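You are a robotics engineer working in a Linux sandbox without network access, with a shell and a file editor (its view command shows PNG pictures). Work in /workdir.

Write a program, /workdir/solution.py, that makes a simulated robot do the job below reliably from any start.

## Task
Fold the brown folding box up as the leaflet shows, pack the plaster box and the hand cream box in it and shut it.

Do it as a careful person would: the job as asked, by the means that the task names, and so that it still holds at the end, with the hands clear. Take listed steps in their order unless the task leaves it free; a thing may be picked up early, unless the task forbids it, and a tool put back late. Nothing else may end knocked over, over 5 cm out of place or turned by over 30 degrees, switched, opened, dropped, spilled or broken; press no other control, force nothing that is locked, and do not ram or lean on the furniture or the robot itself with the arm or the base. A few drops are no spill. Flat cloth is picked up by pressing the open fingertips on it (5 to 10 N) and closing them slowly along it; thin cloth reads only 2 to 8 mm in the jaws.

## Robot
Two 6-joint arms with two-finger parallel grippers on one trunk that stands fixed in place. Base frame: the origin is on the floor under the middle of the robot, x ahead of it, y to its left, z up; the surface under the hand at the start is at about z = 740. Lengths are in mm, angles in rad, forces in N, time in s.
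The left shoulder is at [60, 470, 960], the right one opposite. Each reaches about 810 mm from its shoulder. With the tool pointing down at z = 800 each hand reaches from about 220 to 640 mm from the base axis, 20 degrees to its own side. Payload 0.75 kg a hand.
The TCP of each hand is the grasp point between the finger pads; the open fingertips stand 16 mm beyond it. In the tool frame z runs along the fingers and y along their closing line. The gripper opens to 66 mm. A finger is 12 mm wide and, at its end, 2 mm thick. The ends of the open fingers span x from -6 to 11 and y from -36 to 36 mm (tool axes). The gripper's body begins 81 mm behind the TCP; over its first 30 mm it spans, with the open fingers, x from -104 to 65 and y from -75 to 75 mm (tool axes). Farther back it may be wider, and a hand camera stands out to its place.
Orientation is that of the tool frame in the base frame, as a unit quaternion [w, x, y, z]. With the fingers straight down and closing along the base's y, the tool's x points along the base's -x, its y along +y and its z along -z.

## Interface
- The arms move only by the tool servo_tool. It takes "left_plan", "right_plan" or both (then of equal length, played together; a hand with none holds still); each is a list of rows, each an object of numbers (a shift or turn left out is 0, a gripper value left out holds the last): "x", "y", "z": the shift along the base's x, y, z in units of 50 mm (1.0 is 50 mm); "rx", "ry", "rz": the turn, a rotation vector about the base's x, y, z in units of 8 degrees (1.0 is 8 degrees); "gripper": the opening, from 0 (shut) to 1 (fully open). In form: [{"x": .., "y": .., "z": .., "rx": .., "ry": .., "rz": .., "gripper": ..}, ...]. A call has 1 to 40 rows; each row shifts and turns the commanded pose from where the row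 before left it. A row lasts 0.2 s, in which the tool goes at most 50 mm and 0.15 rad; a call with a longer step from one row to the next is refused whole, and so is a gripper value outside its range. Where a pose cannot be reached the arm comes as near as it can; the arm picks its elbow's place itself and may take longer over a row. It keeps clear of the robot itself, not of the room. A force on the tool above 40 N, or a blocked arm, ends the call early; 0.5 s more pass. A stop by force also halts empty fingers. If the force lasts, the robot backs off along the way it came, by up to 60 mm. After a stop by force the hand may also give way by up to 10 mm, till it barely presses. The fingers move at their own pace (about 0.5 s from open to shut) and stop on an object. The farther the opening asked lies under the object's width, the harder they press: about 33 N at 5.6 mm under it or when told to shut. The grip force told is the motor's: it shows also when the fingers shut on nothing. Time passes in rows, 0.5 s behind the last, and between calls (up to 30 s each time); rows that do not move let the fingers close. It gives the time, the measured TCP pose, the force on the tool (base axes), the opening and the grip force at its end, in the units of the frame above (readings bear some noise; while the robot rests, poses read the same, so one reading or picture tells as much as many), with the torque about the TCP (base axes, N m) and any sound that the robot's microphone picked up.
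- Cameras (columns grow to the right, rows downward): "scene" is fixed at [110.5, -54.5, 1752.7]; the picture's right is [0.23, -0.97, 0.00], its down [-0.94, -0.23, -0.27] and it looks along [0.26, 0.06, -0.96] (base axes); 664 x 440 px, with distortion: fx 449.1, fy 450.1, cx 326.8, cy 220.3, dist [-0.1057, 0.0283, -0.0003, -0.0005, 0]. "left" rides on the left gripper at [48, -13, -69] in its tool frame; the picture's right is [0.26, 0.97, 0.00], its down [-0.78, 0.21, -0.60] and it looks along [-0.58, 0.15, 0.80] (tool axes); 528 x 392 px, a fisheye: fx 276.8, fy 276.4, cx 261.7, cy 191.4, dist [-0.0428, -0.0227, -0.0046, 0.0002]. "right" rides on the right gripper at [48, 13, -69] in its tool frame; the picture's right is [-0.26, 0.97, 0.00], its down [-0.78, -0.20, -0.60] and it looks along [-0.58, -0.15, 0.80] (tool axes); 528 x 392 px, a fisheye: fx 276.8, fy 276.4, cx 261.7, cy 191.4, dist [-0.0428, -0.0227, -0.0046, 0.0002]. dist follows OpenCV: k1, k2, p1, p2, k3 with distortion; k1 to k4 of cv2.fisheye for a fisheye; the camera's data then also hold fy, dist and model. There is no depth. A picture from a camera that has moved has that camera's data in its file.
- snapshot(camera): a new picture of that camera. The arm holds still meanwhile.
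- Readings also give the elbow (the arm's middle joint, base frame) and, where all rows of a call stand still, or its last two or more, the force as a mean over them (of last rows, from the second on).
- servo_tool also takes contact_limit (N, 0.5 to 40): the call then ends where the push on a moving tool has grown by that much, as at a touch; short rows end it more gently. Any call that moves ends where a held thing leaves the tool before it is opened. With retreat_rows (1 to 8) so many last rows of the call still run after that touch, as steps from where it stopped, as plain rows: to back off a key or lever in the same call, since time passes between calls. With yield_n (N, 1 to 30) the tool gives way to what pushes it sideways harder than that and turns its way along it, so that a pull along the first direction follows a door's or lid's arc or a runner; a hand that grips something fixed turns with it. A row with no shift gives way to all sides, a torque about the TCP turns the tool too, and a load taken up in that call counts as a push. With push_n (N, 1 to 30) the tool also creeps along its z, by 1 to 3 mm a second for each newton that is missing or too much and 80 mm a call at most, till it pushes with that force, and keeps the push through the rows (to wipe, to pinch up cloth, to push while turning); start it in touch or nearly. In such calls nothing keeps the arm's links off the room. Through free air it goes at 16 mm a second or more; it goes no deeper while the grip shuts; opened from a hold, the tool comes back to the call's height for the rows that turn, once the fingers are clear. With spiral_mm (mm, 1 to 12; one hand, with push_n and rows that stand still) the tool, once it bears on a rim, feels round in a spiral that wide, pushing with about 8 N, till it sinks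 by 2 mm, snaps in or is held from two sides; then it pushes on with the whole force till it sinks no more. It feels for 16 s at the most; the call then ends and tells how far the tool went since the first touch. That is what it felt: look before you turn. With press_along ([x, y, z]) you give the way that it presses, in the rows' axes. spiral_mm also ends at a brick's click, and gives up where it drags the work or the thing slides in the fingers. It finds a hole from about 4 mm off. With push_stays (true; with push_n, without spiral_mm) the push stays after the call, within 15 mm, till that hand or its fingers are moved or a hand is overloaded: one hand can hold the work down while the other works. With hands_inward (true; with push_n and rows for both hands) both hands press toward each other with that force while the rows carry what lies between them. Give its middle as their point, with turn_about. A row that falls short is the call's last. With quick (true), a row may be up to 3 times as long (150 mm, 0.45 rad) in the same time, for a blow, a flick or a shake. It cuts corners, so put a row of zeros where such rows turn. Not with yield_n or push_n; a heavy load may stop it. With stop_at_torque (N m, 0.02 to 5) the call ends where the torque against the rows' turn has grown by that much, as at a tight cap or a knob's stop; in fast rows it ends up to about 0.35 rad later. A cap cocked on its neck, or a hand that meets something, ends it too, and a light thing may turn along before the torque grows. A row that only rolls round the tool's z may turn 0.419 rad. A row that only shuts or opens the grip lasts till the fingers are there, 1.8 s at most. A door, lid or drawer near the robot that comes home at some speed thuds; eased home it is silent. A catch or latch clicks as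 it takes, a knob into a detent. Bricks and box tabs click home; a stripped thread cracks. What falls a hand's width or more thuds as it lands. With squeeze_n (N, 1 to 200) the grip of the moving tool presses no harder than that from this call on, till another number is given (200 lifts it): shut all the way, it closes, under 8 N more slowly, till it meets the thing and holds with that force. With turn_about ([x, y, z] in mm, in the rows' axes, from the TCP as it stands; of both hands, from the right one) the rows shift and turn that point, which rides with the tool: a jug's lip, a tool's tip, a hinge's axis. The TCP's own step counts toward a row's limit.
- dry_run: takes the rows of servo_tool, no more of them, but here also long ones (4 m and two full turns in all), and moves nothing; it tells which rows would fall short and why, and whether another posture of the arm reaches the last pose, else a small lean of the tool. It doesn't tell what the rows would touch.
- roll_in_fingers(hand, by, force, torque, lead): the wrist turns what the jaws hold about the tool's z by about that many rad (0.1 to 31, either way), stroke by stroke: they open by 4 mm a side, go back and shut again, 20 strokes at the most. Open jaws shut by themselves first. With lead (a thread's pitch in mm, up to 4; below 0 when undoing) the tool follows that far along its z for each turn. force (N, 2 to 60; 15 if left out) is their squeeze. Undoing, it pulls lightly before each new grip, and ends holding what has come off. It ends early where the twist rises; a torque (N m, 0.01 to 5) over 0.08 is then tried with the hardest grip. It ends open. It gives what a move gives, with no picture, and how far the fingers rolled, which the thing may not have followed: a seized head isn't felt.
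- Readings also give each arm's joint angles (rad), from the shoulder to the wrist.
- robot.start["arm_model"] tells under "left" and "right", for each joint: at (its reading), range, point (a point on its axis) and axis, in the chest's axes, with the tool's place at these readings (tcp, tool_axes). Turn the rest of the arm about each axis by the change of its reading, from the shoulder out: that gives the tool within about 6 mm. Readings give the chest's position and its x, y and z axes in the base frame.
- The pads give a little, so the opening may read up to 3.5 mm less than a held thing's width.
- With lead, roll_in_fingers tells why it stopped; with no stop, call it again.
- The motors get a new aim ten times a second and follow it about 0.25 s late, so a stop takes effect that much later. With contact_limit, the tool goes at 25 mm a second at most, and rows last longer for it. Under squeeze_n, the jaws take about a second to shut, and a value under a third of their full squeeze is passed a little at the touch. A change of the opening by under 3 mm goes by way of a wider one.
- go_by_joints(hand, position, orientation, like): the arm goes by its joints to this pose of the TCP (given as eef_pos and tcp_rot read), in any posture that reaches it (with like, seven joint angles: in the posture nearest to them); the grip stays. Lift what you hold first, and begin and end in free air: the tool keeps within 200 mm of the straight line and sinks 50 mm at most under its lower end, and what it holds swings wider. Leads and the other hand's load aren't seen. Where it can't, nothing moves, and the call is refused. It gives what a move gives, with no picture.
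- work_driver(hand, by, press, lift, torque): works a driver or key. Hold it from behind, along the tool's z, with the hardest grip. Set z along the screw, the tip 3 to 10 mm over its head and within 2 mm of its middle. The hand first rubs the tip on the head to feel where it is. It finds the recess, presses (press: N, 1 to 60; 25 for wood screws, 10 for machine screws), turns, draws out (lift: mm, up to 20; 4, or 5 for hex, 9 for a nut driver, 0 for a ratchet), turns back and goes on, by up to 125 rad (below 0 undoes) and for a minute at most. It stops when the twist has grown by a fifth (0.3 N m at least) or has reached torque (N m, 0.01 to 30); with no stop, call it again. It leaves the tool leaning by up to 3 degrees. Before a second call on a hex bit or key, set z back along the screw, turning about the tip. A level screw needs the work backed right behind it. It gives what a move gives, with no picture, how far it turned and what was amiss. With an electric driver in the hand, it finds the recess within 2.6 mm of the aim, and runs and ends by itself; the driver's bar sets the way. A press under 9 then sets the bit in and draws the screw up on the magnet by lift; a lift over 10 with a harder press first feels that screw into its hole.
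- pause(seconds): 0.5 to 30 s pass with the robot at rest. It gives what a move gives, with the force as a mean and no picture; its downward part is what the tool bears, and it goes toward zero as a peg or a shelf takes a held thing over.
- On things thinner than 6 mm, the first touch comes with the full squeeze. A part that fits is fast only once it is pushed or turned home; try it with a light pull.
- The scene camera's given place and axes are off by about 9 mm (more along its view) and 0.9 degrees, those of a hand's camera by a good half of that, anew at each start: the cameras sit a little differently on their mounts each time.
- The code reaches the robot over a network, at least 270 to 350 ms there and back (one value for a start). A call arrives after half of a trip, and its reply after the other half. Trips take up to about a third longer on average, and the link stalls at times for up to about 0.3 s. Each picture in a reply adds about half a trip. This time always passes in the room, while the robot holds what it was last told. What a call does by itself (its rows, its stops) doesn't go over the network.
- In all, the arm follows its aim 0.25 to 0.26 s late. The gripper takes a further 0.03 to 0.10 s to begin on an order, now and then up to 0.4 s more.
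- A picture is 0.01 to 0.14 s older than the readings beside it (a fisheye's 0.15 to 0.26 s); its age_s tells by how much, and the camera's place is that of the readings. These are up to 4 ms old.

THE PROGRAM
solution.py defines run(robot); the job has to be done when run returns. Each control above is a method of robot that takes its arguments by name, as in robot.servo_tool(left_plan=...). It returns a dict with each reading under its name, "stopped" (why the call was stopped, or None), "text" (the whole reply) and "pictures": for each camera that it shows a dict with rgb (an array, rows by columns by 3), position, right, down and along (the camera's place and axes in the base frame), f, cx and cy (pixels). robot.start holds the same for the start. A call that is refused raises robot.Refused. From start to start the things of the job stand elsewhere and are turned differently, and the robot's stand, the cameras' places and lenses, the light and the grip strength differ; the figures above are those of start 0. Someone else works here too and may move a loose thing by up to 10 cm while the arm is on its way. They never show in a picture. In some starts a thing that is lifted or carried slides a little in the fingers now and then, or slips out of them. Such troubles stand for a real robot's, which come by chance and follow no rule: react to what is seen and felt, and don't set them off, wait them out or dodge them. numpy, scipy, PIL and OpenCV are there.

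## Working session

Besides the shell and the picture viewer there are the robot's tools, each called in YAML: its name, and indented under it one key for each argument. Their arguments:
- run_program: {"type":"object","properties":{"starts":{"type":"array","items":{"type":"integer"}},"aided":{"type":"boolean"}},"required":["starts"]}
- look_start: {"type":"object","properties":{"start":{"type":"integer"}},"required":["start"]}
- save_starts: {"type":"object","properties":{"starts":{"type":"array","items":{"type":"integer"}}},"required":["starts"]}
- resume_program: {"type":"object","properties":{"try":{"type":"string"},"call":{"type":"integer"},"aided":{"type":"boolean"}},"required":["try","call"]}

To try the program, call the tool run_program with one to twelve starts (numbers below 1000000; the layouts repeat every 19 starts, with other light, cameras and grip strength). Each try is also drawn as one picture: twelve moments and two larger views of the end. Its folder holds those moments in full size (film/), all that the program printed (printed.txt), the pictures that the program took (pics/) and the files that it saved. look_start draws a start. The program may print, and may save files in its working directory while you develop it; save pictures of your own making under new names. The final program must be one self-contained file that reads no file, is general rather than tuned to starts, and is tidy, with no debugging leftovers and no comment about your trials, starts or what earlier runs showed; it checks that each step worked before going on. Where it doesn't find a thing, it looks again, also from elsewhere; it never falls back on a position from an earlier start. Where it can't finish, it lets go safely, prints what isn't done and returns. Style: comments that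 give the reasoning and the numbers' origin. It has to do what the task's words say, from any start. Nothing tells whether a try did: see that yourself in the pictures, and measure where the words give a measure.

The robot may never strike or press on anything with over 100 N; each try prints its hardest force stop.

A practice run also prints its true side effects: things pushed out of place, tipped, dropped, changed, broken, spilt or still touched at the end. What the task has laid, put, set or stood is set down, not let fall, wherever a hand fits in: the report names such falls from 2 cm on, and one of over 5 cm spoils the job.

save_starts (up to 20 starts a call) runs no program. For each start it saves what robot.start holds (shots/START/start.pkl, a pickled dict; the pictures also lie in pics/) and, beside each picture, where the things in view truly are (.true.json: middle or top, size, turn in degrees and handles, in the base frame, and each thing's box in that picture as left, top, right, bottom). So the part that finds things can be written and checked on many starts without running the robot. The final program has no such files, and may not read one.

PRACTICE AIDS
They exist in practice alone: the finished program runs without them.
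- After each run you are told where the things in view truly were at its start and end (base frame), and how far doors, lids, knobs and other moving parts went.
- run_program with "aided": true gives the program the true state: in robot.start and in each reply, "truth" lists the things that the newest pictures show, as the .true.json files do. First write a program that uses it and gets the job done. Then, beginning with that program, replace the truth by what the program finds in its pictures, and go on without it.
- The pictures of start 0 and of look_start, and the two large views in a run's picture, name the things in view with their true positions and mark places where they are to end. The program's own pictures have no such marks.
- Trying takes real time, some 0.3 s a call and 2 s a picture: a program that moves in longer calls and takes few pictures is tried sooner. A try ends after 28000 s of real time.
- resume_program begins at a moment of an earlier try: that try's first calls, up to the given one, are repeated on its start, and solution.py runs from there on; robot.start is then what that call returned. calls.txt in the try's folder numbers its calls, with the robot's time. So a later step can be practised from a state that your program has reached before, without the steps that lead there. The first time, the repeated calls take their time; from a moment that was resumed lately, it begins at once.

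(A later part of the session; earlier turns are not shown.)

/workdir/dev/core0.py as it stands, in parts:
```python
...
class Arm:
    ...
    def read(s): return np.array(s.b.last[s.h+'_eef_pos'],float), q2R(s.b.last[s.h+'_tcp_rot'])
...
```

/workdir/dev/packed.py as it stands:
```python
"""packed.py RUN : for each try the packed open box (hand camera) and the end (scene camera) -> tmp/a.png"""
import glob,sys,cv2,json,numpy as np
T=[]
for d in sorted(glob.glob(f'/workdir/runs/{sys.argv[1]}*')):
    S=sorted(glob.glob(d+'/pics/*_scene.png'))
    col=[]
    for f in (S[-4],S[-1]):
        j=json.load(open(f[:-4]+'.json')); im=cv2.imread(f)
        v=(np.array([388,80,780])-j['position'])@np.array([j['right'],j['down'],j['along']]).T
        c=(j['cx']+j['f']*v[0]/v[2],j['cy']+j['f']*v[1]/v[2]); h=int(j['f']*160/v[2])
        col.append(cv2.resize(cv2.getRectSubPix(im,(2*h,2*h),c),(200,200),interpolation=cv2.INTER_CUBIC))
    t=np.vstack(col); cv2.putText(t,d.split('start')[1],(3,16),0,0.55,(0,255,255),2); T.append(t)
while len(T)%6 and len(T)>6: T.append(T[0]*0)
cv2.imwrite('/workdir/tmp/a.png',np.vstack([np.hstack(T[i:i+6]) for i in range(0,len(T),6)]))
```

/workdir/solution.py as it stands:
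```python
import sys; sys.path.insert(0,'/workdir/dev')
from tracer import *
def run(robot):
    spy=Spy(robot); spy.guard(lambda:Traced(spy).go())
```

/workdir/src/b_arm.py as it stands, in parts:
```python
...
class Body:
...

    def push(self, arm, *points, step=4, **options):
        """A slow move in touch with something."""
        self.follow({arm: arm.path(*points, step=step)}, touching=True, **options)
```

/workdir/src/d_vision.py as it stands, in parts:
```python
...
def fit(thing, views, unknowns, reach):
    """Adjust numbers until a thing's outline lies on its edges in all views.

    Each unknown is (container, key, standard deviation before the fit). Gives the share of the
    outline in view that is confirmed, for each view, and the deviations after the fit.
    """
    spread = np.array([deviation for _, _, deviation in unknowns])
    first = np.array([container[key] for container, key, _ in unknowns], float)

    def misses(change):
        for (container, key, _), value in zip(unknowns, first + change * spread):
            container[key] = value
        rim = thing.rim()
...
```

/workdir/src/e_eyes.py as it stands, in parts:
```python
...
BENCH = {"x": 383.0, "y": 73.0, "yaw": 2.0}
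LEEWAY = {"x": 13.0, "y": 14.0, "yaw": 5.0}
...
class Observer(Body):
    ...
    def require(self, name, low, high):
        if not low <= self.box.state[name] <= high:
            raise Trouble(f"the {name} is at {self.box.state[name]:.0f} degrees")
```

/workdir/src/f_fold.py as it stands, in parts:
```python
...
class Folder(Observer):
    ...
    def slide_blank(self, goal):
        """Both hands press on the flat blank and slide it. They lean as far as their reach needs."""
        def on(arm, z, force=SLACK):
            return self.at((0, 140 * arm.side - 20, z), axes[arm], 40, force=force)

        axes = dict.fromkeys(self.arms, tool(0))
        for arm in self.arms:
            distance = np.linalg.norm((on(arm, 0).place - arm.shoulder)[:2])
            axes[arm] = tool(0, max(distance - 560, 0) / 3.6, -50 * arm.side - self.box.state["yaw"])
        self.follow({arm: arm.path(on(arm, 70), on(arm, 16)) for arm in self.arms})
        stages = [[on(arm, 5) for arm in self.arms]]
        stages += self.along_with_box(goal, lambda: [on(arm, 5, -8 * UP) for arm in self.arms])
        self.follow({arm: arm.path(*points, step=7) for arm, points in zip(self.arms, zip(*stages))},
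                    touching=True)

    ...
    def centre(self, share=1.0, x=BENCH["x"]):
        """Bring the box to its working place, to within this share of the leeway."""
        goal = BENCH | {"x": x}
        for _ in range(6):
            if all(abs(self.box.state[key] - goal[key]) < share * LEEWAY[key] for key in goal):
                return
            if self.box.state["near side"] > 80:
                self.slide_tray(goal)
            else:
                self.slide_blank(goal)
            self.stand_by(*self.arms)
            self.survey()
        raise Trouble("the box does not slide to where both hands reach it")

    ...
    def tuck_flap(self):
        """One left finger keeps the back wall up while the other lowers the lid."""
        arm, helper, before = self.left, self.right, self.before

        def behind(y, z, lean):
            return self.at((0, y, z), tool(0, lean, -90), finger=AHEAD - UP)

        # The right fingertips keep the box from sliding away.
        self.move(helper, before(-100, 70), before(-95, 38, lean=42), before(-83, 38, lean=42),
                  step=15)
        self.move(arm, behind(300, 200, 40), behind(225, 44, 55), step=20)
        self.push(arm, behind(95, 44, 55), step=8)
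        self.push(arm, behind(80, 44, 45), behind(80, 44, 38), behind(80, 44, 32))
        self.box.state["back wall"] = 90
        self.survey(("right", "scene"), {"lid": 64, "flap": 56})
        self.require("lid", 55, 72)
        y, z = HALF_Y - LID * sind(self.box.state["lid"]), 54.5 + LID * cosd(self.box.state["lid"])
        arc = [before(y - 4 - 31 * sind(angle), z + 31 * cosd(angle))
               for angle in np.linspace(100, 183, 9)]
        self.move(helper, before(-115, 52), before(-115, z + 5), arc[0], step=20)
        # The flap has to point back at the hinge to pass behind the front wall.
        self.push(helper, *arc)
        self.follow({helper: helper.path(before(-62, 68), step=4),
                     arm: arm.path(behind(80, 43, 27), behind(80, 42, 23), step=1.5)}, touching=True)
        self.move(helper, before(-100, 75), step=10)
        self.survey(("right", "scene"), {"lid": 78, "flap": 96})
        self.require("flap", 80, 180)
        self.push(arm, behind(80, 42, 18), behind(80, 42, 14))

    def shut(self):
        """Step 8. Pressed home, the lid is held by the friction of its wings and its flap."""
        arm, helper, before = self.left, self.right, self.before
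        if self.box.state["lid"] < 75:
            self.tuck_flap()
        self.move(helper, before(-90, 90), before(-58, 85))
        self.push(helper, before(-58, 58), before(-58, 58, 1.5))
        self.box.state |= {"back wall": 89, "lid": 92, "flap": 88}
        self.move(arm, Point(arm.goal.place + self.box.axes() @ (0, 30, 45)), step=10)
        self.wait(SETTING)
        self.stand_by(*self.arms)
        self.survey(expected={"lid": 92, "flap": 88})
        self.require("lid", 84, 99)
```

```bash
cd /workdir; python3 - <<'E'
import re
def sub(f,a,b):
    t=open(f).read(); assert t.count(a)==1,(f,a,t.count(a)); open(f,'w').write(t.replace(a,b))
f='src/f_fold.py'
sub(f,'''        """Bring the box to its working place, to within this share of the leeway."""
        goal = BENCH | {"x": x}
        for _ in range(6):
            if all(abs(self.box.state[key] - goal[key]) < share * LEEWAY[key] for key in goal):''','''        """Bring the box to its working place, if it can be to within this share of the leeway."""
        goal = BENCH | {"x": x}
        for allowed in 4 * [share] + 3 * [1.0]:
            if all(abs(self.box.state[key] - goal[key]) < allowed * LEEWAY[key] for key in goal):''')
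sub(f,'''        self.require("flap", 80, 180)
''','''        self.require("lid", 72, 99)
''')
sub(f,'''        if self.box.state["lid"] < 75:''','''        if self.box.state["lid"] < 72:''')
sub(f,'''        self.require("lid", 84, 99)
''','''        self.require("lid", 84, 99)
        # A flap that has missed the inside would now lie flat on the front wall and stick out.
        self.require("flap", 40, 180)
''')
sub('src/b_arm.py','''step=4, **options):''','''step=4):''')
sub('src/b_arm.py','''touching=True, **options)''','''touching=True)''')
sub('src/d_vision.py','''Gives the share of the
    outline in view that is confirmed, for each view, and the deviations after the fit.''','''Gives for each view how
    many points of the outline are confirmed and how many are in view, and the deviations after.''')
E
dev/build; python3 -m pyflakes solution.py 2>&1 | head; awk 'length>104' solution.py | wc -l; wc solution.py; python3 -c "import solution"; cp solution.py tmp/sol_092.py
```

```text
python3.13: No module named pyflakes
0
 1574  9043 74966 solution.py
```

run_program:
  starts: [300,301,302,303,304,305,306,307,308,309]

```text
start 300: the program ran to its end; ended at 944 s after 379 calls; force stops 0; side effects: none; picture: runs/092_start300/film.png
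truly, at the start (base frame, mm): brown folding box middle [434.0, 47.0, 741.0], turned -10.0 degrees; plaster box middle [287.0, -292.0, 751.0], turned 76.0 degrees; brown folding box inside top [434.0, 49.0, 743.0], turned -10.0 degrees; hand cream box middle [613.0, -180.0, 753.0], turned 54.0 degrees; brown folding box left side middle [323.0, 67.0, 741.0], turned to -0.0 degrees (shut 90.0, open 0.0); brown folding box left front ear middle [305.0, -34.0, 741.0], turned to -0.0 degrees (shut 90.0, open 0.0); brown folding box inner wall middle [406.0, -113.0, 741.0], turned to -0.0 degrees (shut 90.0, open 0.0); brown folding box left back ear middle [340.0, 168.0, 741.0], turned to 0.0 degrees (shut 90.0, open 0.0); brown folding box wall top middle [411.0, -84.0, 741.0], turned to -0.0 degrees (shut 90.0, open 0.0); brown folding box front wall middle [416.0, -54.0, 741.0], turned to -0.0 degrees (shut 90.0, open 0.0); brown folding box back wall middle [452.0, 149.0, 741.0], turned to -0.0 degrees (shut 90.0, open 0.0); brown folding box left lid wing middle [368.0, 266.0, 741.0], turned to 0.0 degrees (shut 90.0, open 0.0); brown folding box right front ear middle [528.0, -73.0, 741.0], turned to -0.0 degrees (shut 90.0, open 0.0); yellow-taped parcel middle [338.0, -435.0, 761.0], turned -93.0 degrees; brown folding box right side middle [545.0, 28.0, 741.0], turned to -0.0 degrees (shut 90.0, open 0.0); brown folding box lid middle [469.0, 246.0, 741.0], turned to 0.0 degrees (shut 90.0, open 0.0)
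truly, at the end (base frame, mm): brown folding box middle [392.0, 81.0, 741.0], turned 3.0 degrees; brown folding box inside top [392.0, 83.0, 743.0], turned 3.0 degrees; yellow-taped parcel middle [338.0, -435.0, 761.0], turned -93.0 degrees; orange-taped parcel middle [338.0, -528.0, 766.0], turned -87.0 degrees; purple-taped parcel middle [338.0, -621.0, 763.0], turned -91.0 degrees; green face cloth middle [458.0, 533.0, 758.0], its own corners [[379.0, 535.0, 745.0], [461.0, 465.0, 743.0], [606.0, 580.0, 743.0], [356.0, 582.0, 743.0]], 39% lying open; red-taped parcel middle [338.0, -714.0, 765.0], turned -88.0 degrees; route basket middle [515.0, -620.0, 787.0], turned -90.0 degrees; brown folding box back wall middle [388.0, 159.0, 768.0], turned to 87.8 degrees (shut 90.0, open 0.0); brown folding box lid middle [391.0, 88.0, 792.0], turned to 94.5 degrees (shut 90.0, open 0.0); brown folding box left lid wing middle [310.0, 82.0, 771.0], turned to 92.5 degrees (shut 90.0, open 0.0); brown folding box left side middle [305.0, 77.0, 768.0], turned to 90.1 degrees (shut 90.0, open 0.0); green-taped parcel middle [338.0, -807.0, 768.0], turned -89.0 degrees
truly, parts that move: brown folding box left side turns from 90 (shut) to 0 (open) degrees: -0 at the start, -0 to 160.6 on the way, 90.1 at the end; brown folding box left front ear turns from 90 (shut) to 0 (open) degrees: -0 at the start, -77.4 to 148.6 on the way, 89.6 at the end; brown folding box inner wall turns from 90 (shut) to 0 (open) degrees: -0 at the start, -3 to 110.7 on the way, 88 at the end; brown folding box left back ear turns from 90 (shut) to 0 (open) degrees: 0 at the start, -71.7 to 149.6 on the way, 89.5 at the end; brown folding box wall top turns from 90 (shut) to 0 (open) degrees: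 -0 at the start, -0.3 to 97.5 on the way, 91.2 at the end; brown folding box front wall turns from 90 (shut) to 0 (open) degrees: -0 at the start, -0 to 90.5 on the way, 89.5 at the end; brown folding box back wall turns from 90 (shut) to 0 (open) degrees: -0 at the start, -1.7 to 90.5 on the way, 87.8 at the end; brown folding box left lid wing turns from 90 (shut) to 0 (open) degrees: 0 at the start, 0 to 156.2 on the way, 92.5 at the end
The box is folded, packed and shut.

start 301: the program ran to its end; ended at 955 s after 382 calls; force stops 0; side effects: none; picture: runs/092_start301/film.png
truly, at the start (base frame, mm): brown folding box middle [362.0, 34.0, 741.0], turned 5.0 degrees; plaster box middle [445.0, -274.0, 751.0], turned 85.0 degrees; brown folding box inside top [362.0, 36.0, 743.0], turned 5.0 degrees; hand cream box middle [326.0, -396.0, 753.0], turned -168.0 degrees; yellow-taped parcel middle [338.0, -485.0, 761.0], turned -93.0 degrees; brown folding box back wall middle [354.0, 137.0, 741.0], turned to -0.0 degrees (shut 90.0, open 0.0); brown folding box left side middle [249.0, 25.0, 741.0], turned to -0.0 degrees (shut 90.0, open 0.0); brown folding box left back ear middle [241.0, 127.0, 741.0], turned to 0.0 degrees (shut 90.0, open 0.0); brown folding box inner wall middle [375.0, -128.0, 741.0], turned to -0.0 degrees (shut 90.0, open 0.0); brown folding box front wall middle [370.0, -69.0, 741.0], turned to -0.0 degrees (shut 90.0, open 0.0); brown folding box right side middle [475.0, 43.0, 741.0], turned to -0.0 degrees (shut 90.0, open 0.0); brown folding box right back ear middle [467.0, 145.0, 741.0], turned to 0.0 degrees (shut 90.0, open 0.0); brown folding box wall top middle [373.0, -99.0, 741.0],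 turned to -0.0 degrees (shut 90.0, open 0.0); brown folding box left front ear middle [258.0, -77.0, 741.0], turned to -0.0 degrees (shut 90.0, open 0.0); brown folding box lid middle [346.0, 235.0, 741.0], turned to 0.0 degrees (shut 90.0, open 0.0); brown folding box right front ear middle [483.0, -59.0, 741.0], turned to -0.0 degrees (shut 90.0, open 0.0)
truly, at the end (base frame, mm): brown folding box middle [388.0, 71.0, 741.0], turned 2.0 degrees; brown folding box inside top [388.0, 73.0, 743.0], turned 2.0 degrees; yellow-taped parcel middle [338.0, -485.0, 761.0], turned -93.0 degrees; orange-taped parcel middle [338.0, -578.0, 766.0], turned -87.0 degrees; green face cloth middle [458.0, 483.0, 758.0], its own corners [[379.0, 485.0, 745.0], [461.0, 415.0, 743.0], [606.0, 530.0, 743.0], [356.0, 532.0, 743.0]], 39% lying open; purple-taped parcel middle [338.0, -671.0, 763.0], turned -91.0 degrees; brown folding box back wall middle [386.0, 149.0, 768.0], turned to 87.7 degrees (shut 90.0, open 0.0); route basket middle [515.0, -670.0, 787.0], turned -90.0 degrees; red-taped parcel middle [338.0, -764.0, 765.0], turned -88.0 degrees; brown folding box lid middle [388.0, 78.0, 793.0], turned to 93.7 degrees (shut 90.0, open 0.0); brown folding box left lid wing middle [307.0, 73.0, 772.0], turned to 92.6 degrees (shut 90.0, open 0.0); brown folding box left side middle [302.0, 68.0, 768.0], turned to 90.1 degrees (shut 90.0, open 0.0)
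truly, parts that move: brown folding box back wall turns from 90 (shut) to 0 (open) degrees: -0 at the start, -1.7 to 90.5 on the way, 87.7 at the end; brown folding box left side turns from 90 (shut) to 0 (open) degrees: -0 at the start, -0 to 160.5 on the way, 90.1 at the end; brown folding box left back ear turns from 90 (shut) to 0 (open) degrees: 0 at the start, -70 to 150 on the way, 89.5 at the end; brown folding box inner wall turns from 90 (shut) to 0 (open) degrees: -0 at the start, -1.2 to 108.3 on the way, 97.3 at the end; brown folding box front wall turns from 90 (shut) to 0 (open) degrees: -0 at the start, -0 to 90.5 on the way, 89.5 at the end; brown folding box right side turns from 90 (shut) to 0 (open) degrees: -0 at the start, -0 to 160.2 on the way, 90.1 at the end; brown folding box right back ear turns from 90 (shut) to 0 (open) degrees: 0 at the start, -70.2 to 149.3 on the way, 89.5 at the end; brown folding box wall top turns from 90 (shut) to 0 (open) degrees: -0 at the start, -0.7 to 97.3 on the way, 81.9 at the end
The box is folded, packed and shut.

start 302: the program ran to its end; ended at 950 s after 383 calls; force stops 0; side effects: none; picture: runs/092_start302/film.png
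truly, at the start (base frame, mm): brown folding box middle [354.0, 75.0, 741.0], turned -8.0 degrees; plaster box middle [633.0, -130.0, 751.0], turned 8.0 degrees; brown folding box inside top [354.0, 77.0, 743.0], turned -8.0 degrees; hand cream box middle [405.0, -208.0, 753.0], turned 169.0 degrees; brown folding box inner wall middle [332.0, -86.0, 741.0], turned to -0.0 degrees (shut 90.0, open 0.0); brown folding box left side middle [242.0, 91.0, 741.0], turned to -0.0 degrees (shut 90.0, open 0.0); brown folding box wall top middle [336.0, -57.0, 741.0], turned to -0.0 degrees (shut 90.0, open 0.0); brown folding box front wall middle [340.0, -27.0, 741.0], turned to -0.0 degrees (shut 90.0, open 0.0); brown folding box left back ear middle [256.0, 192.0, 741.0], turned to 0.0 degrees (shut 90.0, open 0.0); brown folding box right front ear middle [452.0, -42.0, 741.0], turned to -0.0 degrees (shut 90.0, open 0.0); brown folding box left front ear middle [228.0, -11.0, 741.0], turned to -0.0 degrees (shut 90.0, open 0.0); brown folding box back wall middle [368.0, 178.0, 741.0], turned to -0.0 degrees (shut 90.0, open 0.0); yellow-taped parcel middle [338.0, -435.0, 761.0], turned -93.0 degrees; brown folding box right side middle [466.0, 60.0, 741.0], turned to -0.0 degrees (shut 90.0, open 0.0); brown folding box left lid wing middle [281.0, 292.0, 741.0], turned to 0.0 degrees (shut 90.0, open 0.0); brown folding box lid middle [382.0, 275.0, 741.0], turned to 0.0 degrees (shut 90.0, open 0.0)
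truly, at the end (base frame, mm): brown folding box middle [392.0, 71.0, 741.0], turned 1.0 degrees; brown folding box inside top [392.0, 73.0, 743.0], turned 1.0 degrees; yellow-taped parcel middle [338.0, -435.0, 761.0], turned -93.0 degrees; orange-taped parcel middle [338.0, -528.0, 766.0], turned -87.0 degrees; purple-taped parcel middle [338.0, -621.0, 763.0], turned -91.0 degrees; green face cloth middle [458.0, 533.0, 758.0], its own corners [[379.0, 536.0, 745.0], [461.0, 465.0, 743.0], [606.0, 580.0, 743.0], [356.0, 582.0, 743.0]], 39% lying open; red-taped parcel middle [338.0, -714.0, 765.0], turned -88.0 degrees; route basket middle [515.0, -620.0, 787.0], turned -90.0 degrees; brown folding box back wall middle [391.0, 149.0, 768.0], turned to 87.7 degrees (shut 90.0, open 0.0); brown folding box lid middle [392.0, 78.0, 792.0], turned to 94.2 degrees (shut 90.0, open 0.0); green-taped parcel middle [338.0, -807.0, 768.0], turned -89.0 degrees; brown folding box left side middle [306.0, 70.0, 768.0], turned to 89.9 degrees (shut 90.0, open 0.0)
truly, parts that move: brown folding box inner wall turns from 90 (shut) to 0 (open) degrees: -0 at the start, -1.1 to 108.6 on the way, 84.3 at the end; brown folding box left side turns from 90 (shut) to 0 (open) degrees: -0 at the start, -0 to 160.6 on the way, 89.9 at the end; brown folding box wall top turns from 90 (shut) to 0 (open) degrees: -0 at the start, -0.6 to 97.5 on the way, 94.9 at the end; brown folding box front wall turns from 90 (shut) to 0 (open) degrees: -0 at the start, -0.1 to 90.5 on the way, 89.5 at the end; brown folding box left back ear turns from 90 (shut) to 0 (open) degrees: 0 at the start, -71.4 to 148.7 on the way, 89.5 at the end; brown folding box right front ear turns from 90 (shut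) to 0 (open) degrees: -0 at the start, -76.4 to 149 on the way, 89.6 at the end; brown folding box left front ear turns from 90 (shut) to 0 (open) degrees: -0 at the start, -77.3 to 148.7 on the way, 89.6 at the end; brown folding box back wall turns from 90 (shut) to 0 (open) degrees: -0 at the start, -1.7 to 90.5 on the way, 87.7 at the end
The box is folded, packed and shut.

start 303: the program ran to its end; ended at 1018 s after 412 calls; force stops 0; side effects: none; picture: runs/092_start303/film.png
truly, at the start (base frame, mm): brown folding box middle [392.0, 78.0, 741.0], turned 32.0 degrees; plaster box middle [474.0, -170.0, 751.0], turned 173.0 degrees; brown folding box inside top [391.0, 80.0, 743.0], turned 32.0 degrees; hand cream box middle [366.0, -270.0, 753.0], turned 68.0 degrees; brown folding box back wall middle [338.0, 166.0, 741.0], turned to -0.0 degrees (shut 90.0, open 0.0); brown folding box right back ear middle [434.0, 225.0, 741.0], turned to 0.0 degrees (shut 90.0, open 0.0); brown folding box right side middle [488.0, 138.0, 741.0], turned to -0.0 degrees (shut 90.0, open 0.0); brown folding box left back ear middle [242.0, 106.0, 741.0], turned to 0.0 degrees (shut 90.0, open 0.0); brown folding box lid middle [286.0, 249.0, 741.0], turned to -0.0 degrees (shut 90.0, open 0.0); brown folding box left side middle [296.0, 19.0, 741.0], turned to -0.0 degrees (shut 90.0, open 0.0); brown folding box front wall middle [446.0, -10.0, 741.0], turned to -0.0 degrees (shut 90.0, open 0.0); brown folding box right lid wing middle [372.0, 306.0, 741.0], turned to 0.0 degrees (shut 90.0, open 0.0); brown folding box right front ear middle [542.0, 50.0, 741.0], turned to -0.0 degrees (shut 90.0, open 0.0); brown folding box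 wall top middle [462.0, -35.0, 741.0], turned to -0.0 degrees (shut 90.0, open 0.0); brown folding box left lid wing middle [198.0, 199.0, 741.0], turned to 0.0 degrees (shut 90.0, open 0.0); brown folding box left front ear middle [350.0, -68.0, 741.0], turned to -0.0 degrees (shut 90.0, open 0.0)
truly, at the end (base frame, mm): brown folding box middle [380.0, 78.0, 741.0], turned 3.0 degrees; brown folding box inside top [380.0, 79.0, 743.0], turned 3.0 degrees; yellow-taped parcel middle [338.0, -435.0, 761.0], turned -93.0 degrees; orange-taped parcel middle [338.0, -528.0, 766.0], turned -87.0 degrees; purple-taped parcel middle [338.0, -621.0, 763.0], turned -91.0 degrees; green face cloth middle [458.0, 533.0, 758.0], its own corners [[379.0, 535.0, 745.0], [461.0, 465.0, 743.0], [606.0, 580.0, 743.0], [356.0, 582.0, 743.0]], 39% lying open; red-taped parcel middle [338.0, -714.0, 765.0], turned -88.0 degrees; route basket middle [515.0, -620.0, 787.0], turned -90.0 degrees; brown folding box back wall middle [375.0, 155.0, 768.0], turned to 87.7 degrees (shut 90.0, open 0.0); brown folding box lid middle [379.0, 85.0, 792.0], turned to 93.9 degrees (shut 90.0, open 0.0); brown folding box left lid wing middle [299.0, 77.0, 772.0], turned to 93.2 degrees (shut 90.0, open 0.0); brown folding box left side middle [293.0, 72.0, 768.0], turned to 90.1 degrees (shut 90.0, open 0.0); green-taped parcel middle [338.0, -807.0, 768.0], turned -89.0 degrees
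truly, parts that move: brown folding box back wall turns from 90 (shut) to 0 (open) degrees: -0 at the start, -1.8 to 90.5 on the way, 87.7 at the end; brown folding box right back ear turns from 90 (shut) to 0 (open) degrees: 0 at the start, -73.2 to 150.6 on the way, 89.5 at the end; brown folding box right side turns from 90 (shut) to 0 (open) degrees: -0 at the start, -0 to 160.6 on the way, 90.1 at the end; brown folding box left back ear turns from 90 (shut) to 0 (open) degrees: 0 at the start, -71.6 to 150.4 on the way, 89.5 at the end; brown folding box lid turns from 90 (shut) to 0 (open) degrees: -0 at the start, -0.6 to 93.9 on the way, 93.9 at the end; brown folding box left side turns from 90 (shut) to 0 (open) degrees: -0 at the start, -0 to 160.7 on the way, 90.1 at the end; brown folding box front wall turns from 90 (shut) to 0 (open) degrees: -0 at the start, -0 to 90.5 on the way, 89.5 at the end; brown folding box right lid wing turns from 90 (shut) to 0 (open) degrees: 0 at the start, 0 to 155.1 on the way, 92.1 at the end
The box is folded, packed and shut.

start 304: the program ran to its end; ended at 971 s after 394 calls; force stops 0; side effects: none; picture: runs/092_start304/film.png
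truly, at the start (base frame, mm): brown folding box middle [420.0, 70.0, 741.0], turned 11.0 degrees; plaster box middle [569.0, -234.0, 751.0], turned 138.0 degrees; brown folding box inside top [420.0, 72.0, 743.0], turned 11.0 degrees; hand cream box middle [347.0, -199.0, 753.0], turned -101.0 degrees; brown folding box left side middle [309.0, 48.0, 741.0], turned to -0.0 degrees (shut 90.0, open 0.0); brown folding box left back ear middle [290.0, 149.0, 741.0], turned to 0.0 degrees (shut 90.0, open 0.0); brown folding box left front ear middle [329.0, -52.0, 741.0], turned to -0.0 degrees (shut 90.0, open 0.0); brown folding box inner wall middle [452.0, -89.0, 741.0], turned to -0.0 degrees (shut 90.0, open 0.0); brown folding box back wall middle [400.0, 172.0, 741.0], turned to -0.0 degrees (shut 90.0, open 0.0); brown folding box wall top middle [446.0, -60.0, 741.0], turned to -0.0 degrees (shut 90.0, open 0.0); brown folding box front wall middle [440.0, -31.0, 741.0], turned to -0.0 degrees (shut 90.0, open 0.0); brown folding box left lid wing middle [280.0, 251.0, 741.0], turned to 0.0 degrees (shut 90.0, open 0.0); brown folding box lid middle [381.0, 268.0, 741.0], turned to 0.0 degrees (shut 90.0, open 0.0); brown folding box right side middle [531.0, 92.0, 741.0], turned to -0.0 degrees (shut 90.0, open 0.0); brown folding box right back ear middle [511.0, 193.0, 741.0], turned to 0.0 degrees (shut 90.0, open 0.0); yellow-taped parcel middle [338.0, -435.0, 761.0], turned -93.0 degrees
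truly, at the end (base frame, mm): brown folding box middle [394.0, 73.0, 741.0], turned -2.0 degrees; brown folding box inside top [394.0, 75.0, 743.0], turned -2.0 degrees; yellow-taped parcel middle [338.0, -435.0, 761.0], turned -93.0 degrees; orange-taped parcel middle [338.0, -528.0, 766.0], turned -87.0 degrees; green face cloth middle [458.0, 533.0, 758.0], its own corners [[379.0, 535.0, 745.0], [461.0, 465.0, 743.0], [606.0, 580.0, 743.0], [356.0, 582.0, 743.0]], 39% lying open; purple-taped parcel middle [338.0, -621.0, 763.0], turned -91.0 degrees; red-taped parcel middle [338.0, -714.0, 765.0], turned -88.0 degrees; route basket middle [515.0, -620.0, 787.0], turned -90.0 degrees; brown folding box back wall middle [396.0, 151.0, 768.0], turned to 87.7 degrees (shut 90.0, open 0.0); brown folding box lid middle [394.0, 80.0, 792.0], turned to 94.0 degrees (shut 90.0, open 0.0); brown folding box left lid wing middle [312.0, 80.0, 772.0], turned to 92.0 degrees (shut 90.0, open 0.0); brown folding box left side middle [307.0, 75.0, 768.0], turned to 89.8 degrees (shut 90.0, open 0.0); green-taped parcel middle [338.0, -807.0, 768.0], turned -89.0 degrees
truly, parts that move: brown folding box left side turns from 90 (shut) to 0 (open) degrees: -0 at the start, -0 to 160.4 on the way, 89.8 at the end; brown folding box left back ear turns from 90 (shut) to 0 (open) degrees: 0 at the start, -71 to 148.2 on the way, 89.5 at the end; brown folding box left front ear turns from 90 (shut) to 0 (open) degrees: -0 at the start, -76.6 to 148.6 on the way, 89.6 at the end; brown folding box inner wall turns from 90 (shut) to 0 (open) degrees: -0 at the start, -3 to 108.8 on the way, 89.9 at the end; brown folding box back wall turns from 90 (shut) to 0 (open) degrees: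 -0 at the start, -1.7 to 90.5 on the way, 87.7 at the end; brown folding box wall top turns from 90 (shut) to 0 (open) degrees: -0 at the start, -0.2 to 97.7 on the way, 89.3 at the end; brown folding box front wall turns from 90 (shut) to 0 (open) degrees: -0 at the start, -0.1 to 90.5 on the way, 89.5 at the end; brown folding box left lid wing turns from 90 (shut) to 0 (open) degrees: 0 at the start, -0.7 to 155.6 on the way, 92 at the end
The box is folded, packed and shut.

start 305: the program ran to its end; ended at 990 s after 407 calls; force stops 0; side effects: none; picture: runs/092_start305/film.png
truly, at the start (base frame, mm): brown folding box middle [395.0, 141.0, 741.0], turned -1.0 degrees; plaster box middle [509.0, -233.0, 751.0], turned -142.0 degrees; brown folding box inside top [395.0, 143.0, 743.0], turned -1.0 degrees; hand cream box middle [315.0, -154.0, 753.0], turned -117.0 degrees; brown folding box front wall middle [393.0, 38.0, 741.0], turned to -0.0 degrees (shut 90.0, open 0.0); brown folding box left front ear middle [280.0, 41.0, 741.0], turned to -0.0 degrees (shut 90.0, open 0.0); brown folding box left side middle [282.0, 143.0, 741.0], turned to -0.0 degrees (shut 90.0, open 0.0); brown folding box wall top middle [393.0, 8.0, 741.0], turned to -0.0 degrees (shut 90.0, open 0.0); brown folding box inner wall middle [392.0, -21.0, 741.0], turned to -0.0 degrees (shut 90.0, open 0.0); brown folding box back wall middle [397.0, 245.0, 741.0], turned to -0.0 degrees (shut 90.0, open 0.0); brown folding box left back ear middle [284.0, 246.0, 741.0], turned to 0.0 degrees (shut 90.0, open 0.0); brown folding box right front ear middle [506.0, 37.0, 741.0], turned to -0.0 degrees (shut 90.0, open 0.0); brown folding box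 right side middle [508.0, 140.0, 741.0], turned to -0.0 degrees (shut 90.0, open 0.0); brown folding box right back ear middle [510.0, 242.0, 741.0], turned to 0.0 degrees (shut 90.0, open 0.0); brown folding box lid middle [399.0, 343.0, 741.0], turned to 0.0 degrees (shut 90.0, open 0.0); brown folding box left lid wing middle [297.0, 348.0, 741.0], turned to 0.0 degrees (shut 90.0, open 0.0)
truly, at the end (base frame, mm): brown folding box middle [391.0, 78.0, 741.0], turned 3.0 degrees; brown folding box inside top [391.0, 79.0, 743.0], turned 3.0 degrees; orange-taped parcel middle [338.0, -478.0, 766.0], turned -87.0 degrees; yellow-taped parcel middle [338.0, -385.0, 761.0], turned -93.0 degrees; purple-taped parcel middle [338.0, -571.0, 763.0], turned -91.0 degrees; green face cloth middle [458.0, 583.0, 758.0], its own corners [[379.0, 585.0, 745.0], [461.0, 515.0, 743.0], [606.0, 630.0, 743.0], [356.0, 632.0, 743.0]], 39% lying open; red-taped parcel middle [338.0, -664.0, 765.0], turned -88.0 degrees; route basket middle [515.0, -570.0, 787.0], turned -90.0 degrees; brown folding box back wall middle [387.0, 155.0, 768.0], turned to 87.7 degrees (shut 90.0, open 0.0); green-taped parcel middle [338.0, -757.0, 768.0], turned -89.0 degrees; brown folding box lid middle [391.0, 85.0, 792.0], turned to 94.1 degrees (shut 90.0, open 0.0); brown folding box left lid wing middle [310.0, 78.0, 772.0], turned to 92.7 degrees (shut 90.0, open 0.0); brown folding box left side middle [304.0, 73.0, 768.0], turned to 89.9 degrees (shut 90.0, open 0.0)
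truly, parts that move: brown folding box front wall turns from 90 (shut) to 0 (open) degrees: -0 at the start, -0 to 90.5 on the way, 89.5 at the end; brown folding box left front ear turns from 90 (shut) to 0 (open) degrees: -0 at the start, -76.9 to 150.6 on the way, 89.6 at the end; brown folding box left side turns from 90 (shut) to 0 (open) degrees: -0 at the start, -0 to 160.5 on the way, 89.9 at the end; brown folding box wall top turns from 90 (shut) to 0 (open) degrees: -0 at the start, -0.7 to 97.8 on the way, 93.9 at the end; brown folding box inner wall turns from 90 (shut) to 0 (open) degrees: -0 at the start, -2.9 to 108.5 on the way, 85.3 at the end; brown folding box back wall turns from 90 (shut) to 0 (open) degrees: -0 at the start, -1.7 to 90.5 on the way, 87.7 at the end; brown folding box left back ear turns from 90 (shut) to 0 (open) degrees: 0 at the start, -71.5 to 147.7 on the way, 89.5 at the end; brown folding box right front ear turns from 90 (shut) to 0 (open) degrees: -0 at the start, -77.1 to 149.9 on the way, 89.6 at the end
The box is folded, packed and shut.

start 306: the program ran to its end; ended at 979 s after 396 calls; force stops 0; side effects: none; picture: runs/092_start306/film.png
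truly, at the start (base frame, mm): brown folding box middle [440.0, -8.0, 741.0], turned 11.0 degrees; plaster box middle [527.0, -322.0, 751.0], turned 170.0 degrees; brown folding box inside top [440.0, -6.0, 743.0], turned 11.0 degrees; hand cream box middle [338.0, -326.0, 753.0], turned 142.0 degrees; brown folding box left back ear middle [309.0, 70.0, 741.0], turned to 0.0 degrees (shut 90.0, open 0.0); brown folding box back wall middle [420.0, 94.0, 741.0], turned to -0.0 degrees (shut 90.0, open 0.0); brown folding box left side middle [329.0, -30.0, 741.0], turned to -0.0 degrees (shut 90.0, open 0.0); brown folding box inner wall middle [473.0, -167.0, 741.0], turned to -0.0 degrees (shut 90.0, open 0.0); yellow-taped parcel middle [338.0, -535.0, 761.0], turned -93.0 degrees; brown folding box left lid wing middle [299.0, 172.0, 741.0], turned to 0.0 degrees (shut 90.0, open 0.0); brown folding box lid middle [400.0, 190.0, 741.0], turned to 0.0 degrees (shut 90.0, open 0.0); brown folding box wall top middle [467.0, -138.0, 741.0], turned to -0.0 degrees (shut 90.0, open 0.0); brown folding box left front ear middle [350.0, -131.0, 741.0], turned to -0.0 degrees (shut 90.0, open 0.0); brown folding box front wall middle [461.0, -109.0, 741.0], turned to -0.0 degrees (shut 90.0, open 0.0); brown folding box right back ear middle [531.0, 115.0, 741.0], turned to 0.0 degrees (shut 90.0, open 0.0); brown folding box right side middle [551.0, 15.0, 741.0], turned to -0.0 degrees (shut 90.0, open 0.0)
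truly, at the end (base frame, mm): brown folding box middle [387.0, 69.0, 741.0], turned 2.0 degrees; brown folding box inside top [387.0, 71.0, 743.0], turned 2.0 degrees; yellow-taped parcel middle [338.0, -535.0, 761.0], turned -93.0 degrees; green face cloth middle [457.0, 433.0, 757.0], its own corners [[378.0, 436.0, 745.0], [455.0, 338.0, 743.0], [607.0, 481.0, 743.0], [352.0, 494.0, 743.0]], 42% lying open; orange-taped parcel middle [338.0, -628.0, 766.0], turned -87.0 degrees; purple-taped parcel middle [338.0, -721.0, 763.0], turned -91.0 degrees; brown folding box back wall middle [385.0, 147.0, 768.0], turned to 87.7 degrees (shut 90.0, open 0.0); brown folding box lid middle [387.0, 76.0, 792.0], turned to 94.3 degrees (shut 90.0, open 0.0); route basket middle [515.0, -720.0, 787.0], turned -90.0 degrees; brown folding box left lid wing middle [306.0, 71.0, 772.0], turned to 92.2 degrees (shut 90.0, open 0.0); brown folding box left side middle [301.0, 67.0, 768.0], turned to 90.2 degrees (shut 90.0, open 0.0)
truly, parts that move: brown folding box left back ear turns from 90 (shut) to 0 (open) degrees: 0 at the start, -72.3 to 150.9 on the way, 89.5 at the end; brown folding box back wall turns from 90 (shut) to 0 (open) degrees: -0 at the start, -4.7 to 90.5 on the way, 87.7 at the end; brown folding box left side turns from 90 (shut) to 0 (open) degrees: -0 at the start, -0 to 160.8 on the way, 90.2 at the end; brown folding box inner wall turns from 90 (shut) to 0 (open) degrees: -0 at the start, -3 to 108.8 on the way, 84.7 at the end; brown folding box left lid wing turns from 90 (shut) to 0 (open) degrees: 0 at the start, 0 to 155.5 on the way, 92.2 at the end; brown folding box lid turns from 90 (shut) to 0 (open) degrees: 0 at the start, -3.2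 to 94.3 on the way, 94.3 at the end; brown folding box wall top turns from 90 (shut) to 0 (open) degrees: -0 at the start, -0.3 to 97.4 on the way, 94.5 at the end; brown folding box left front ear turns from 90 (shut) to 0 (open) degrees: -0 at the start, -78 to 149.1 on the way, 89.6 at the end
The box is folded, packed and shut.

start 307: the program ran to its end; ended at 962 s after 389 calls; force stops 0; side effects: none; picture: runs/092_start307/film.png
truly, at the start (base frame, mm): brown folding box middle [420.0, 142.0, 741.0], turned -2.0 degrees; plaster box middle [514.0, -264.0, 751.0], turned -161.0 degrees; brown folding box inside top [420.0, 143.0, 743.0], turned -2.0 degrees; hand cream box middle [370.0, -257.0, 753.0], turned 52.0 degrees; brown folding box left side middle [307.0, 145.0, 741.0], turned to -0.0 degrees (shut 90.0, open 0.0); brown folding box left front ear middle [304.0, 42.0, 741.0], turned to -0.0 degrees (shut 90.0, open 0.0); brown folding box front wall middle [417.0, 38.0, 741.0], turned to -0.0 degrees (shut 90.0, open 0.0); brown folding box left back ear middle [310.0, 247.0, 741.0], turned to 0.0 degrees (shut 90.0, open 0.0); brown folding box wall top middle [416.0, 9.0, 741.0], turned to -0.0 degrees (shut 90.0, open 0.0); yellow-taped parcel middle [338.0, -385.0, 761.0], turned -93.0 degrees; brown folding box back wall middle [423.0, 245.0, 741.0], turned to -0.0 degrees (shut 90.0, open 0.0); brown folding box inner wall middle [416.0, -21.0, 741.0], turned to -0.0 degrees (shut 90.0, open 0.0); brown folding box right side middle [533.0, 138.0, 741.0], turned to -0.0 degrees (shut 90.0, open 0.0); brown folding box right front ear middle [530.0, 36.0, 741.0], turned to -0.0 degrees (shut 90.0, open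 0.0); brown folding box left lid wing middle [324.0, 349.0, 741.0], turned to 0.0 degrees (shut 90.0, open 0.0); orange-taped parcel middle [338.0, -478.0, 766.0], turned -87.0 degrees
truly, at the end (base frame, mm): brown folding box middle [389.0, 83.0, 741.0], turned -1.0 degrees; brown folding box inside top [389.0, 84.0, 743.0], turned -1.0 degrees; orange-taped parcel middle [338.0, -478.0, 766.0], turned -87.0 degrees; yellow-taped parcel middle [338.0, -385.0, 761.0], turned -93.0 degrees; purple-taped parcel middle [338.0, -571.0, 763.0], turned -91.0 degrees; green face cloth middle [458.0, 583.0, 758.0], its own corners [[379.0, 585.0, 745.0], [461.0, 515.0, 743.0], [606.0, 630.0, 743.0], [356.0, 632.0, 743.0]], 39% lying open; red-taped parcel middle [338.0, -664.0, 765.0], turned -88.0 degrees; route basket middle [515.0, -570.0, 787.0], turned -90.0 degrees; brown folding box back wall middle [390.0, 160.0, 768.0], turned to 87.7 degrees (shut 90.0, open 0.0); green-taped parcel middle [338.0, -757.0, 768.0], turned -89.0 degrees; brown folding box lid middle [389.0, 90.0, 792.0], turned to 94.3 degrees (shut 90.0, open 0.0); brown folding box left lid wing middle [308.0, 88.0, 772.0], turned to 92.2 degrees (shut 90.0, open 0.0); brown folding box left side middle [303.0, 84.0, 768.0], turned to 90.1 degrees (shut 90.0, open 0.0)
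truly, parts that move: brown folding box left side turns from 90 (shut) to 0 (open) degrees: -0 at the start, -0 to 160.7 on the way, 90.1 at the end; brown folding box left front ear turns from 90 (shut) to 0 (open) degrees: -0 at the start, -77.8 to 150.2 on the way, 89.6 at the end; brown folding box front wall turns from 90 (shut) to 0 (open) degrees: -0 at the start, -0 to 90.7 on the way, 89.5 at the end; brown folding box left back ear turns from 90 (shut) to 0 (open) degrees: 0 at the start, -71.6 to 151.5 on the way, 89.5 at the end; brown folding box wall top turns from 90 (shut) to 0 (open) degrees: -0 at the start, -0.1 to 97.5 on the way, 81.5 at the end; brown folding box back wall turns from 90 (shut) to 0 (open) degrees: -0 at the start, -1.8 to 90.5 on the way, 87.7 at the end; brown folding box inner wall turns from 90 (shut) to 0 (open) degrees: -0 at the start, -0.5 to 109.3 on the way, 97.7 at the end; brown folding box right side turns from 90 (shut) to 0 (open) degrees: -0 at the start, -0 to 160.6 on the way, 90.1 at the end
The box is folded, packed and shut.

start 308: the program ran to its end; ended at 990 s after 400 calls; force stops 0; side effects: none; picture: runs/092_start308/film.png
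truly, at the start (base frame, mm): brown folding box middle [434.0, 161.0, 741.0], turned 12.0 degrees; plaster box middle [495.0, -186.0, 751.0], turned 42.0 degrees; brown folding box inside top [434.0, 163.0, 743.0], turned 12.0 degrees; hand cream box middle [325.0, -140.0, 753.0], turned -122.0 degrees; brown folding box left side middle [323.0, 137.0, 741.0], turned to -0.0 degrees (shut 90.0, open 0.0); brown folding box inner wall middle [469.0, 2.0, 741.0], turned to -0.0 degrees (shut 90.0, open 0.0); brown folding box left front ear middle [345.0, 37.0, 741.0], turned to -0.0 degrees (shut 90.0, open 0.0); brown folding box wall top middle [462.0, 31.0, 741.0], turned to -0.0 degrees (shut 90.0, open 0.0); brown folding box left back ear middle [302.0, 237.0, 741.0], turned to 0.0 degrees (shut 90.0, open 0.0); yellow-taped parcel middle [338.0, -335.0, 761.0], turned -93.0 degrees; brown folding box front wall middle [456.0, 60.0, 741.0], turned to -0.0 degrees (shut 90.0, open 0.0); brown folding box back wall middle [412.0, 262.0, 741.0], turned to -0.0 degrees (shut 90.0, open 0.0); brown folding box left lid wing middle [291.0, 339.0, 741.0], turned to 0.0 degrees (shut 90.0, open 0.0); brown folding box right side middle [545.0, 185.0, 741.0], turned to -0.0 degrees (shut 90.0, open 0.0); brown folding box lid middle [391.0, 358.0, 741.0], turned to 0.0 degrees (shut 90.0, open 0.0); brown folding box right front ear middle [566.0, 85.0, 741.0], turned to -0.0 degrees (shut 90.0, open 0.0)
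truly, at the end (base frame, mm): brown folding box middle [380.0, 78.0, 741.0], turned 3.0 degrees; brown folding box inside top [380.0, 79.0, 743.0], turned 3.0 degrees; orange-taped parcel middle [338.0, -428.0, 766.0], turned -87.0 degrees; purple-taped parcel middle [338.0, -521.0, 763.0], turned -91.0 degrees; yellow-taped parcel middle [338.0, -335.0, 761.0], turned -93.0 degrees; red-taped parcel middle [338.0, -614.0, 765.0], turned -88.0 degrees; route basket middle [515.0, -520.0, 787.0], turned -90.0 degrees; green face cloth middle [458.0, 633.0, 758.0], its own corners [[379.0, 635.0, 745.0], [461.0, 565.0, 743.0], [606.0, 680.0, 743.0], [356.0, 682.0, 743.0]], 39% lying open; green-taped parcel middle [338.0, -707.0, 768.0], turned -89.0 degrees; brown folding box back wall middle [376.0, 155.0, 768.0], turned to 87.7 degrees (shut 90.0, open 0.0); brown folding box lid middle [380.0, 85.0, 792.0], turned to 94.2 degrees (shut 90.0, open 0.0); brown folding box left lid wing middle [299.0, 77.0, 772.0], turned to 92.4 degrees (shut 90.0, open 0.0); brown folding box left side middle [294.0, 73.0, 768.0], turned to 90.1 degrees (shut 90.0, open 0.0)
truly, parts that move: brown folding box left side turns from 90 (shut) to 0 (open) degrees: -0 at the start, -0 to 160.3 on the way, 90.1 at the end; brown folding box inner wall turns from 90 (shut) to 0 (open) degrees: -0 at the start, -3.3 to 109.3 on the way, 89.8 at the end; brown folding box left front ear turns from 90 (shut) to 0 (open) degrees: -0 at the start, -76.5 to 149.7 on the way, 89.6 at the end; brown folding box wall top turns from 90 (shut) to 0 (open) degrees: -0 at the start, -0.1 to 97.5 on the way, 89.5 at the end; brown folding box left back ear turns from 90 (shut) to 0 (open) degrees: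 0 at the start, -69.7 to 148.8 on the way, 89.5 at the end; brown folding box front wall turns from 90 (shut) to 0 (open) degrees: -0 at the start, -0 to 90.5 on the way, 89.5 at the end; brown folding box back wall turns from 90 (shut) to 0 (open) degrees: -0 at the start, -1.7 to 90.5 on the way, 87.7 at the end; brown folding box left lid wing turns from 90 (shut) to 0 (open) degrees: 0 at the start, 0 to 156 on the way, 92.4 at the end
The box is folded, packed and shut.

start 309: the program ran to its end; ended at 1017 s after 419 calls; force stops 0; side effects: none; picture: runs/092_start309/film.png
truly, at the start (base frame, mm): brown folding box middle [391.0, 131.0, 741.0], turned 18.0 degrees; plaster box middle [535.0, -159.0, 751.0], turned 93.0 degrees; brown folding box inside top [390.0, 133.0, 743.0], turned 18.0 degrees; hand cream box middle [371.0, -178.0, 753.0], turned 66.0 degrees; green-taped parcel middle [338.0, -707.0, 768.0], turned -89.0 degrees; red-taped parcel middle [338.0, -614.0, 765.0], turned -88.0 degrees; brown folding box left side middle [283.0, 97.0, 741.0], turned to -0.0 degrees (shut 90.0, open 0.0); brown folding box left back ear middle [252.0, 195.0, 741.0], turned to 0.0 degrees (shut 90.0, open 0.0); brown folding box back wall middle [359.0, 230.0, 741.0], turned to -0.0 degrees (shut 90.0, open 0.0); brown folding box left front ear middle [314.0, -1.0, 741.0], turned to -0.0 degrees (shut 90.0, open 0.0); brown folding box front wall middle [422.0, 33.0, 741.0], turned to -0.0 degrees (shut 90.0, open 0.0); brown folding box wall top middle [431.0, 5.0, 741.0], turned to -0.0 degrees (shut 90.0, open 0.0); purple-taped parcel middle [338.0, -521.0, 763.0], turned -91.0 degrees; brown folding box right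 side middle [499.0, 166.0, 741.0], turned to -0.0 degrees (shut 90.0, open 0.0); brown folding box inner wall middle [440.0, -23.0, 741.0], turned to -0.0 degrees (shut 90.0, open 0.0); brown folding box right back ear middle [467.0, 264.0, 741.0], turned to 0.0 degrees (shut 90.0, open 0.0)
truly, at the end (base frame, mm): brown folding box middle [388.0, 73.0, 741.0], turned 2.0 degrees; brown folding box inside top [388.0, 75.0, 743.0], turned 2.0 degrees; orange-taped parcel middle [338.0, -428.0, 766.0], turned -87.0 degrees; purple-taped parcel middle [338.0, -521.0, 763.0], turned -91.0 degrees; yellow-taped parcel middle [338.0, -335.0, 761.0], turned -93.0 degrees; red-taped parcel middle [338.0, -614.0, 765.0], turned -88.0 degrees; route basket middle [515.0, -520.0, 787.0], turned -90.0 degrees; green face cloth middle [458.0, 633.0, 758.0], its own corners [[379.0, 635.0, 745.0], [461.0, 565.0, 743.0], [606.0, 680.0, 743.0], [356.0, 682.0, 743.0]], 39% lying open; green-taped parcel middle [338.0, -707.0, 768.0], turned -89.0 degrees; brown folding box back wall middle [386.0, 150.0, 768.0], turned to 87.8 degrees (shut 90.0, open 0.0); brown folding box lid middle [388.0, 80.0, 792.0], turned to 94.4 degrees (shut 90.0, open 0.0); brown folding box left lid wing middle [307.0, 75.0, 771.0], turned to 92.1 degrees (shut 90.0, open 0.0); brown folding box left side middle [302.0, 71.0, 768.0], turned to 90.3 degrees (shut 90.0, open 0.0)
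truly, parts that move: brown folding box left side turns from 90 (shut) to 0 (open) degrees: -0 at the start, -0 to 160.9 on the way, 90.3 at the end; brown folding box left back ear turns from 90 (shut) to 0 (open) degrees: 0 at the start, -73 to 151.3 on the way, 89.5 at the end; brown folding box back wall turns from 90 (shut) to 0 (open) degrees: -0 at the start, -1.8 to 90.5 on the way, 87.8 at the end; brown folding box left front ear turns from 90 (shut) to 0 (open) degrees: -0 at the start, -78.4 to 149.9 on the way, 89.6 at the end; brown folding box front wall turns from 90 (shut) to 0 (open) degrees: -0 at the start, -0 to 90.5 on the way, 89.5 at the end; brown folding box wall top turns from 90 (shut) to 0 (open) degrees: -0 at the start, -0.1 to 97.4 on the way, 88.6 at the end; brown folding box right side turns from 90 (shut) to 0 (open) degrees: -0 at the start, -0 to 160.6 on the way, 90.3 at the end; brown folding box inner wall turns from 90 (shut) to 0 (open) degrees: -0 at the start, -2.9 to 111 on the way, 90.6 at the end
The box is folded, packed and shut.
```

```bash
cd /workdir; python3 dev/packed.py 092
```

```text
(no output)
```

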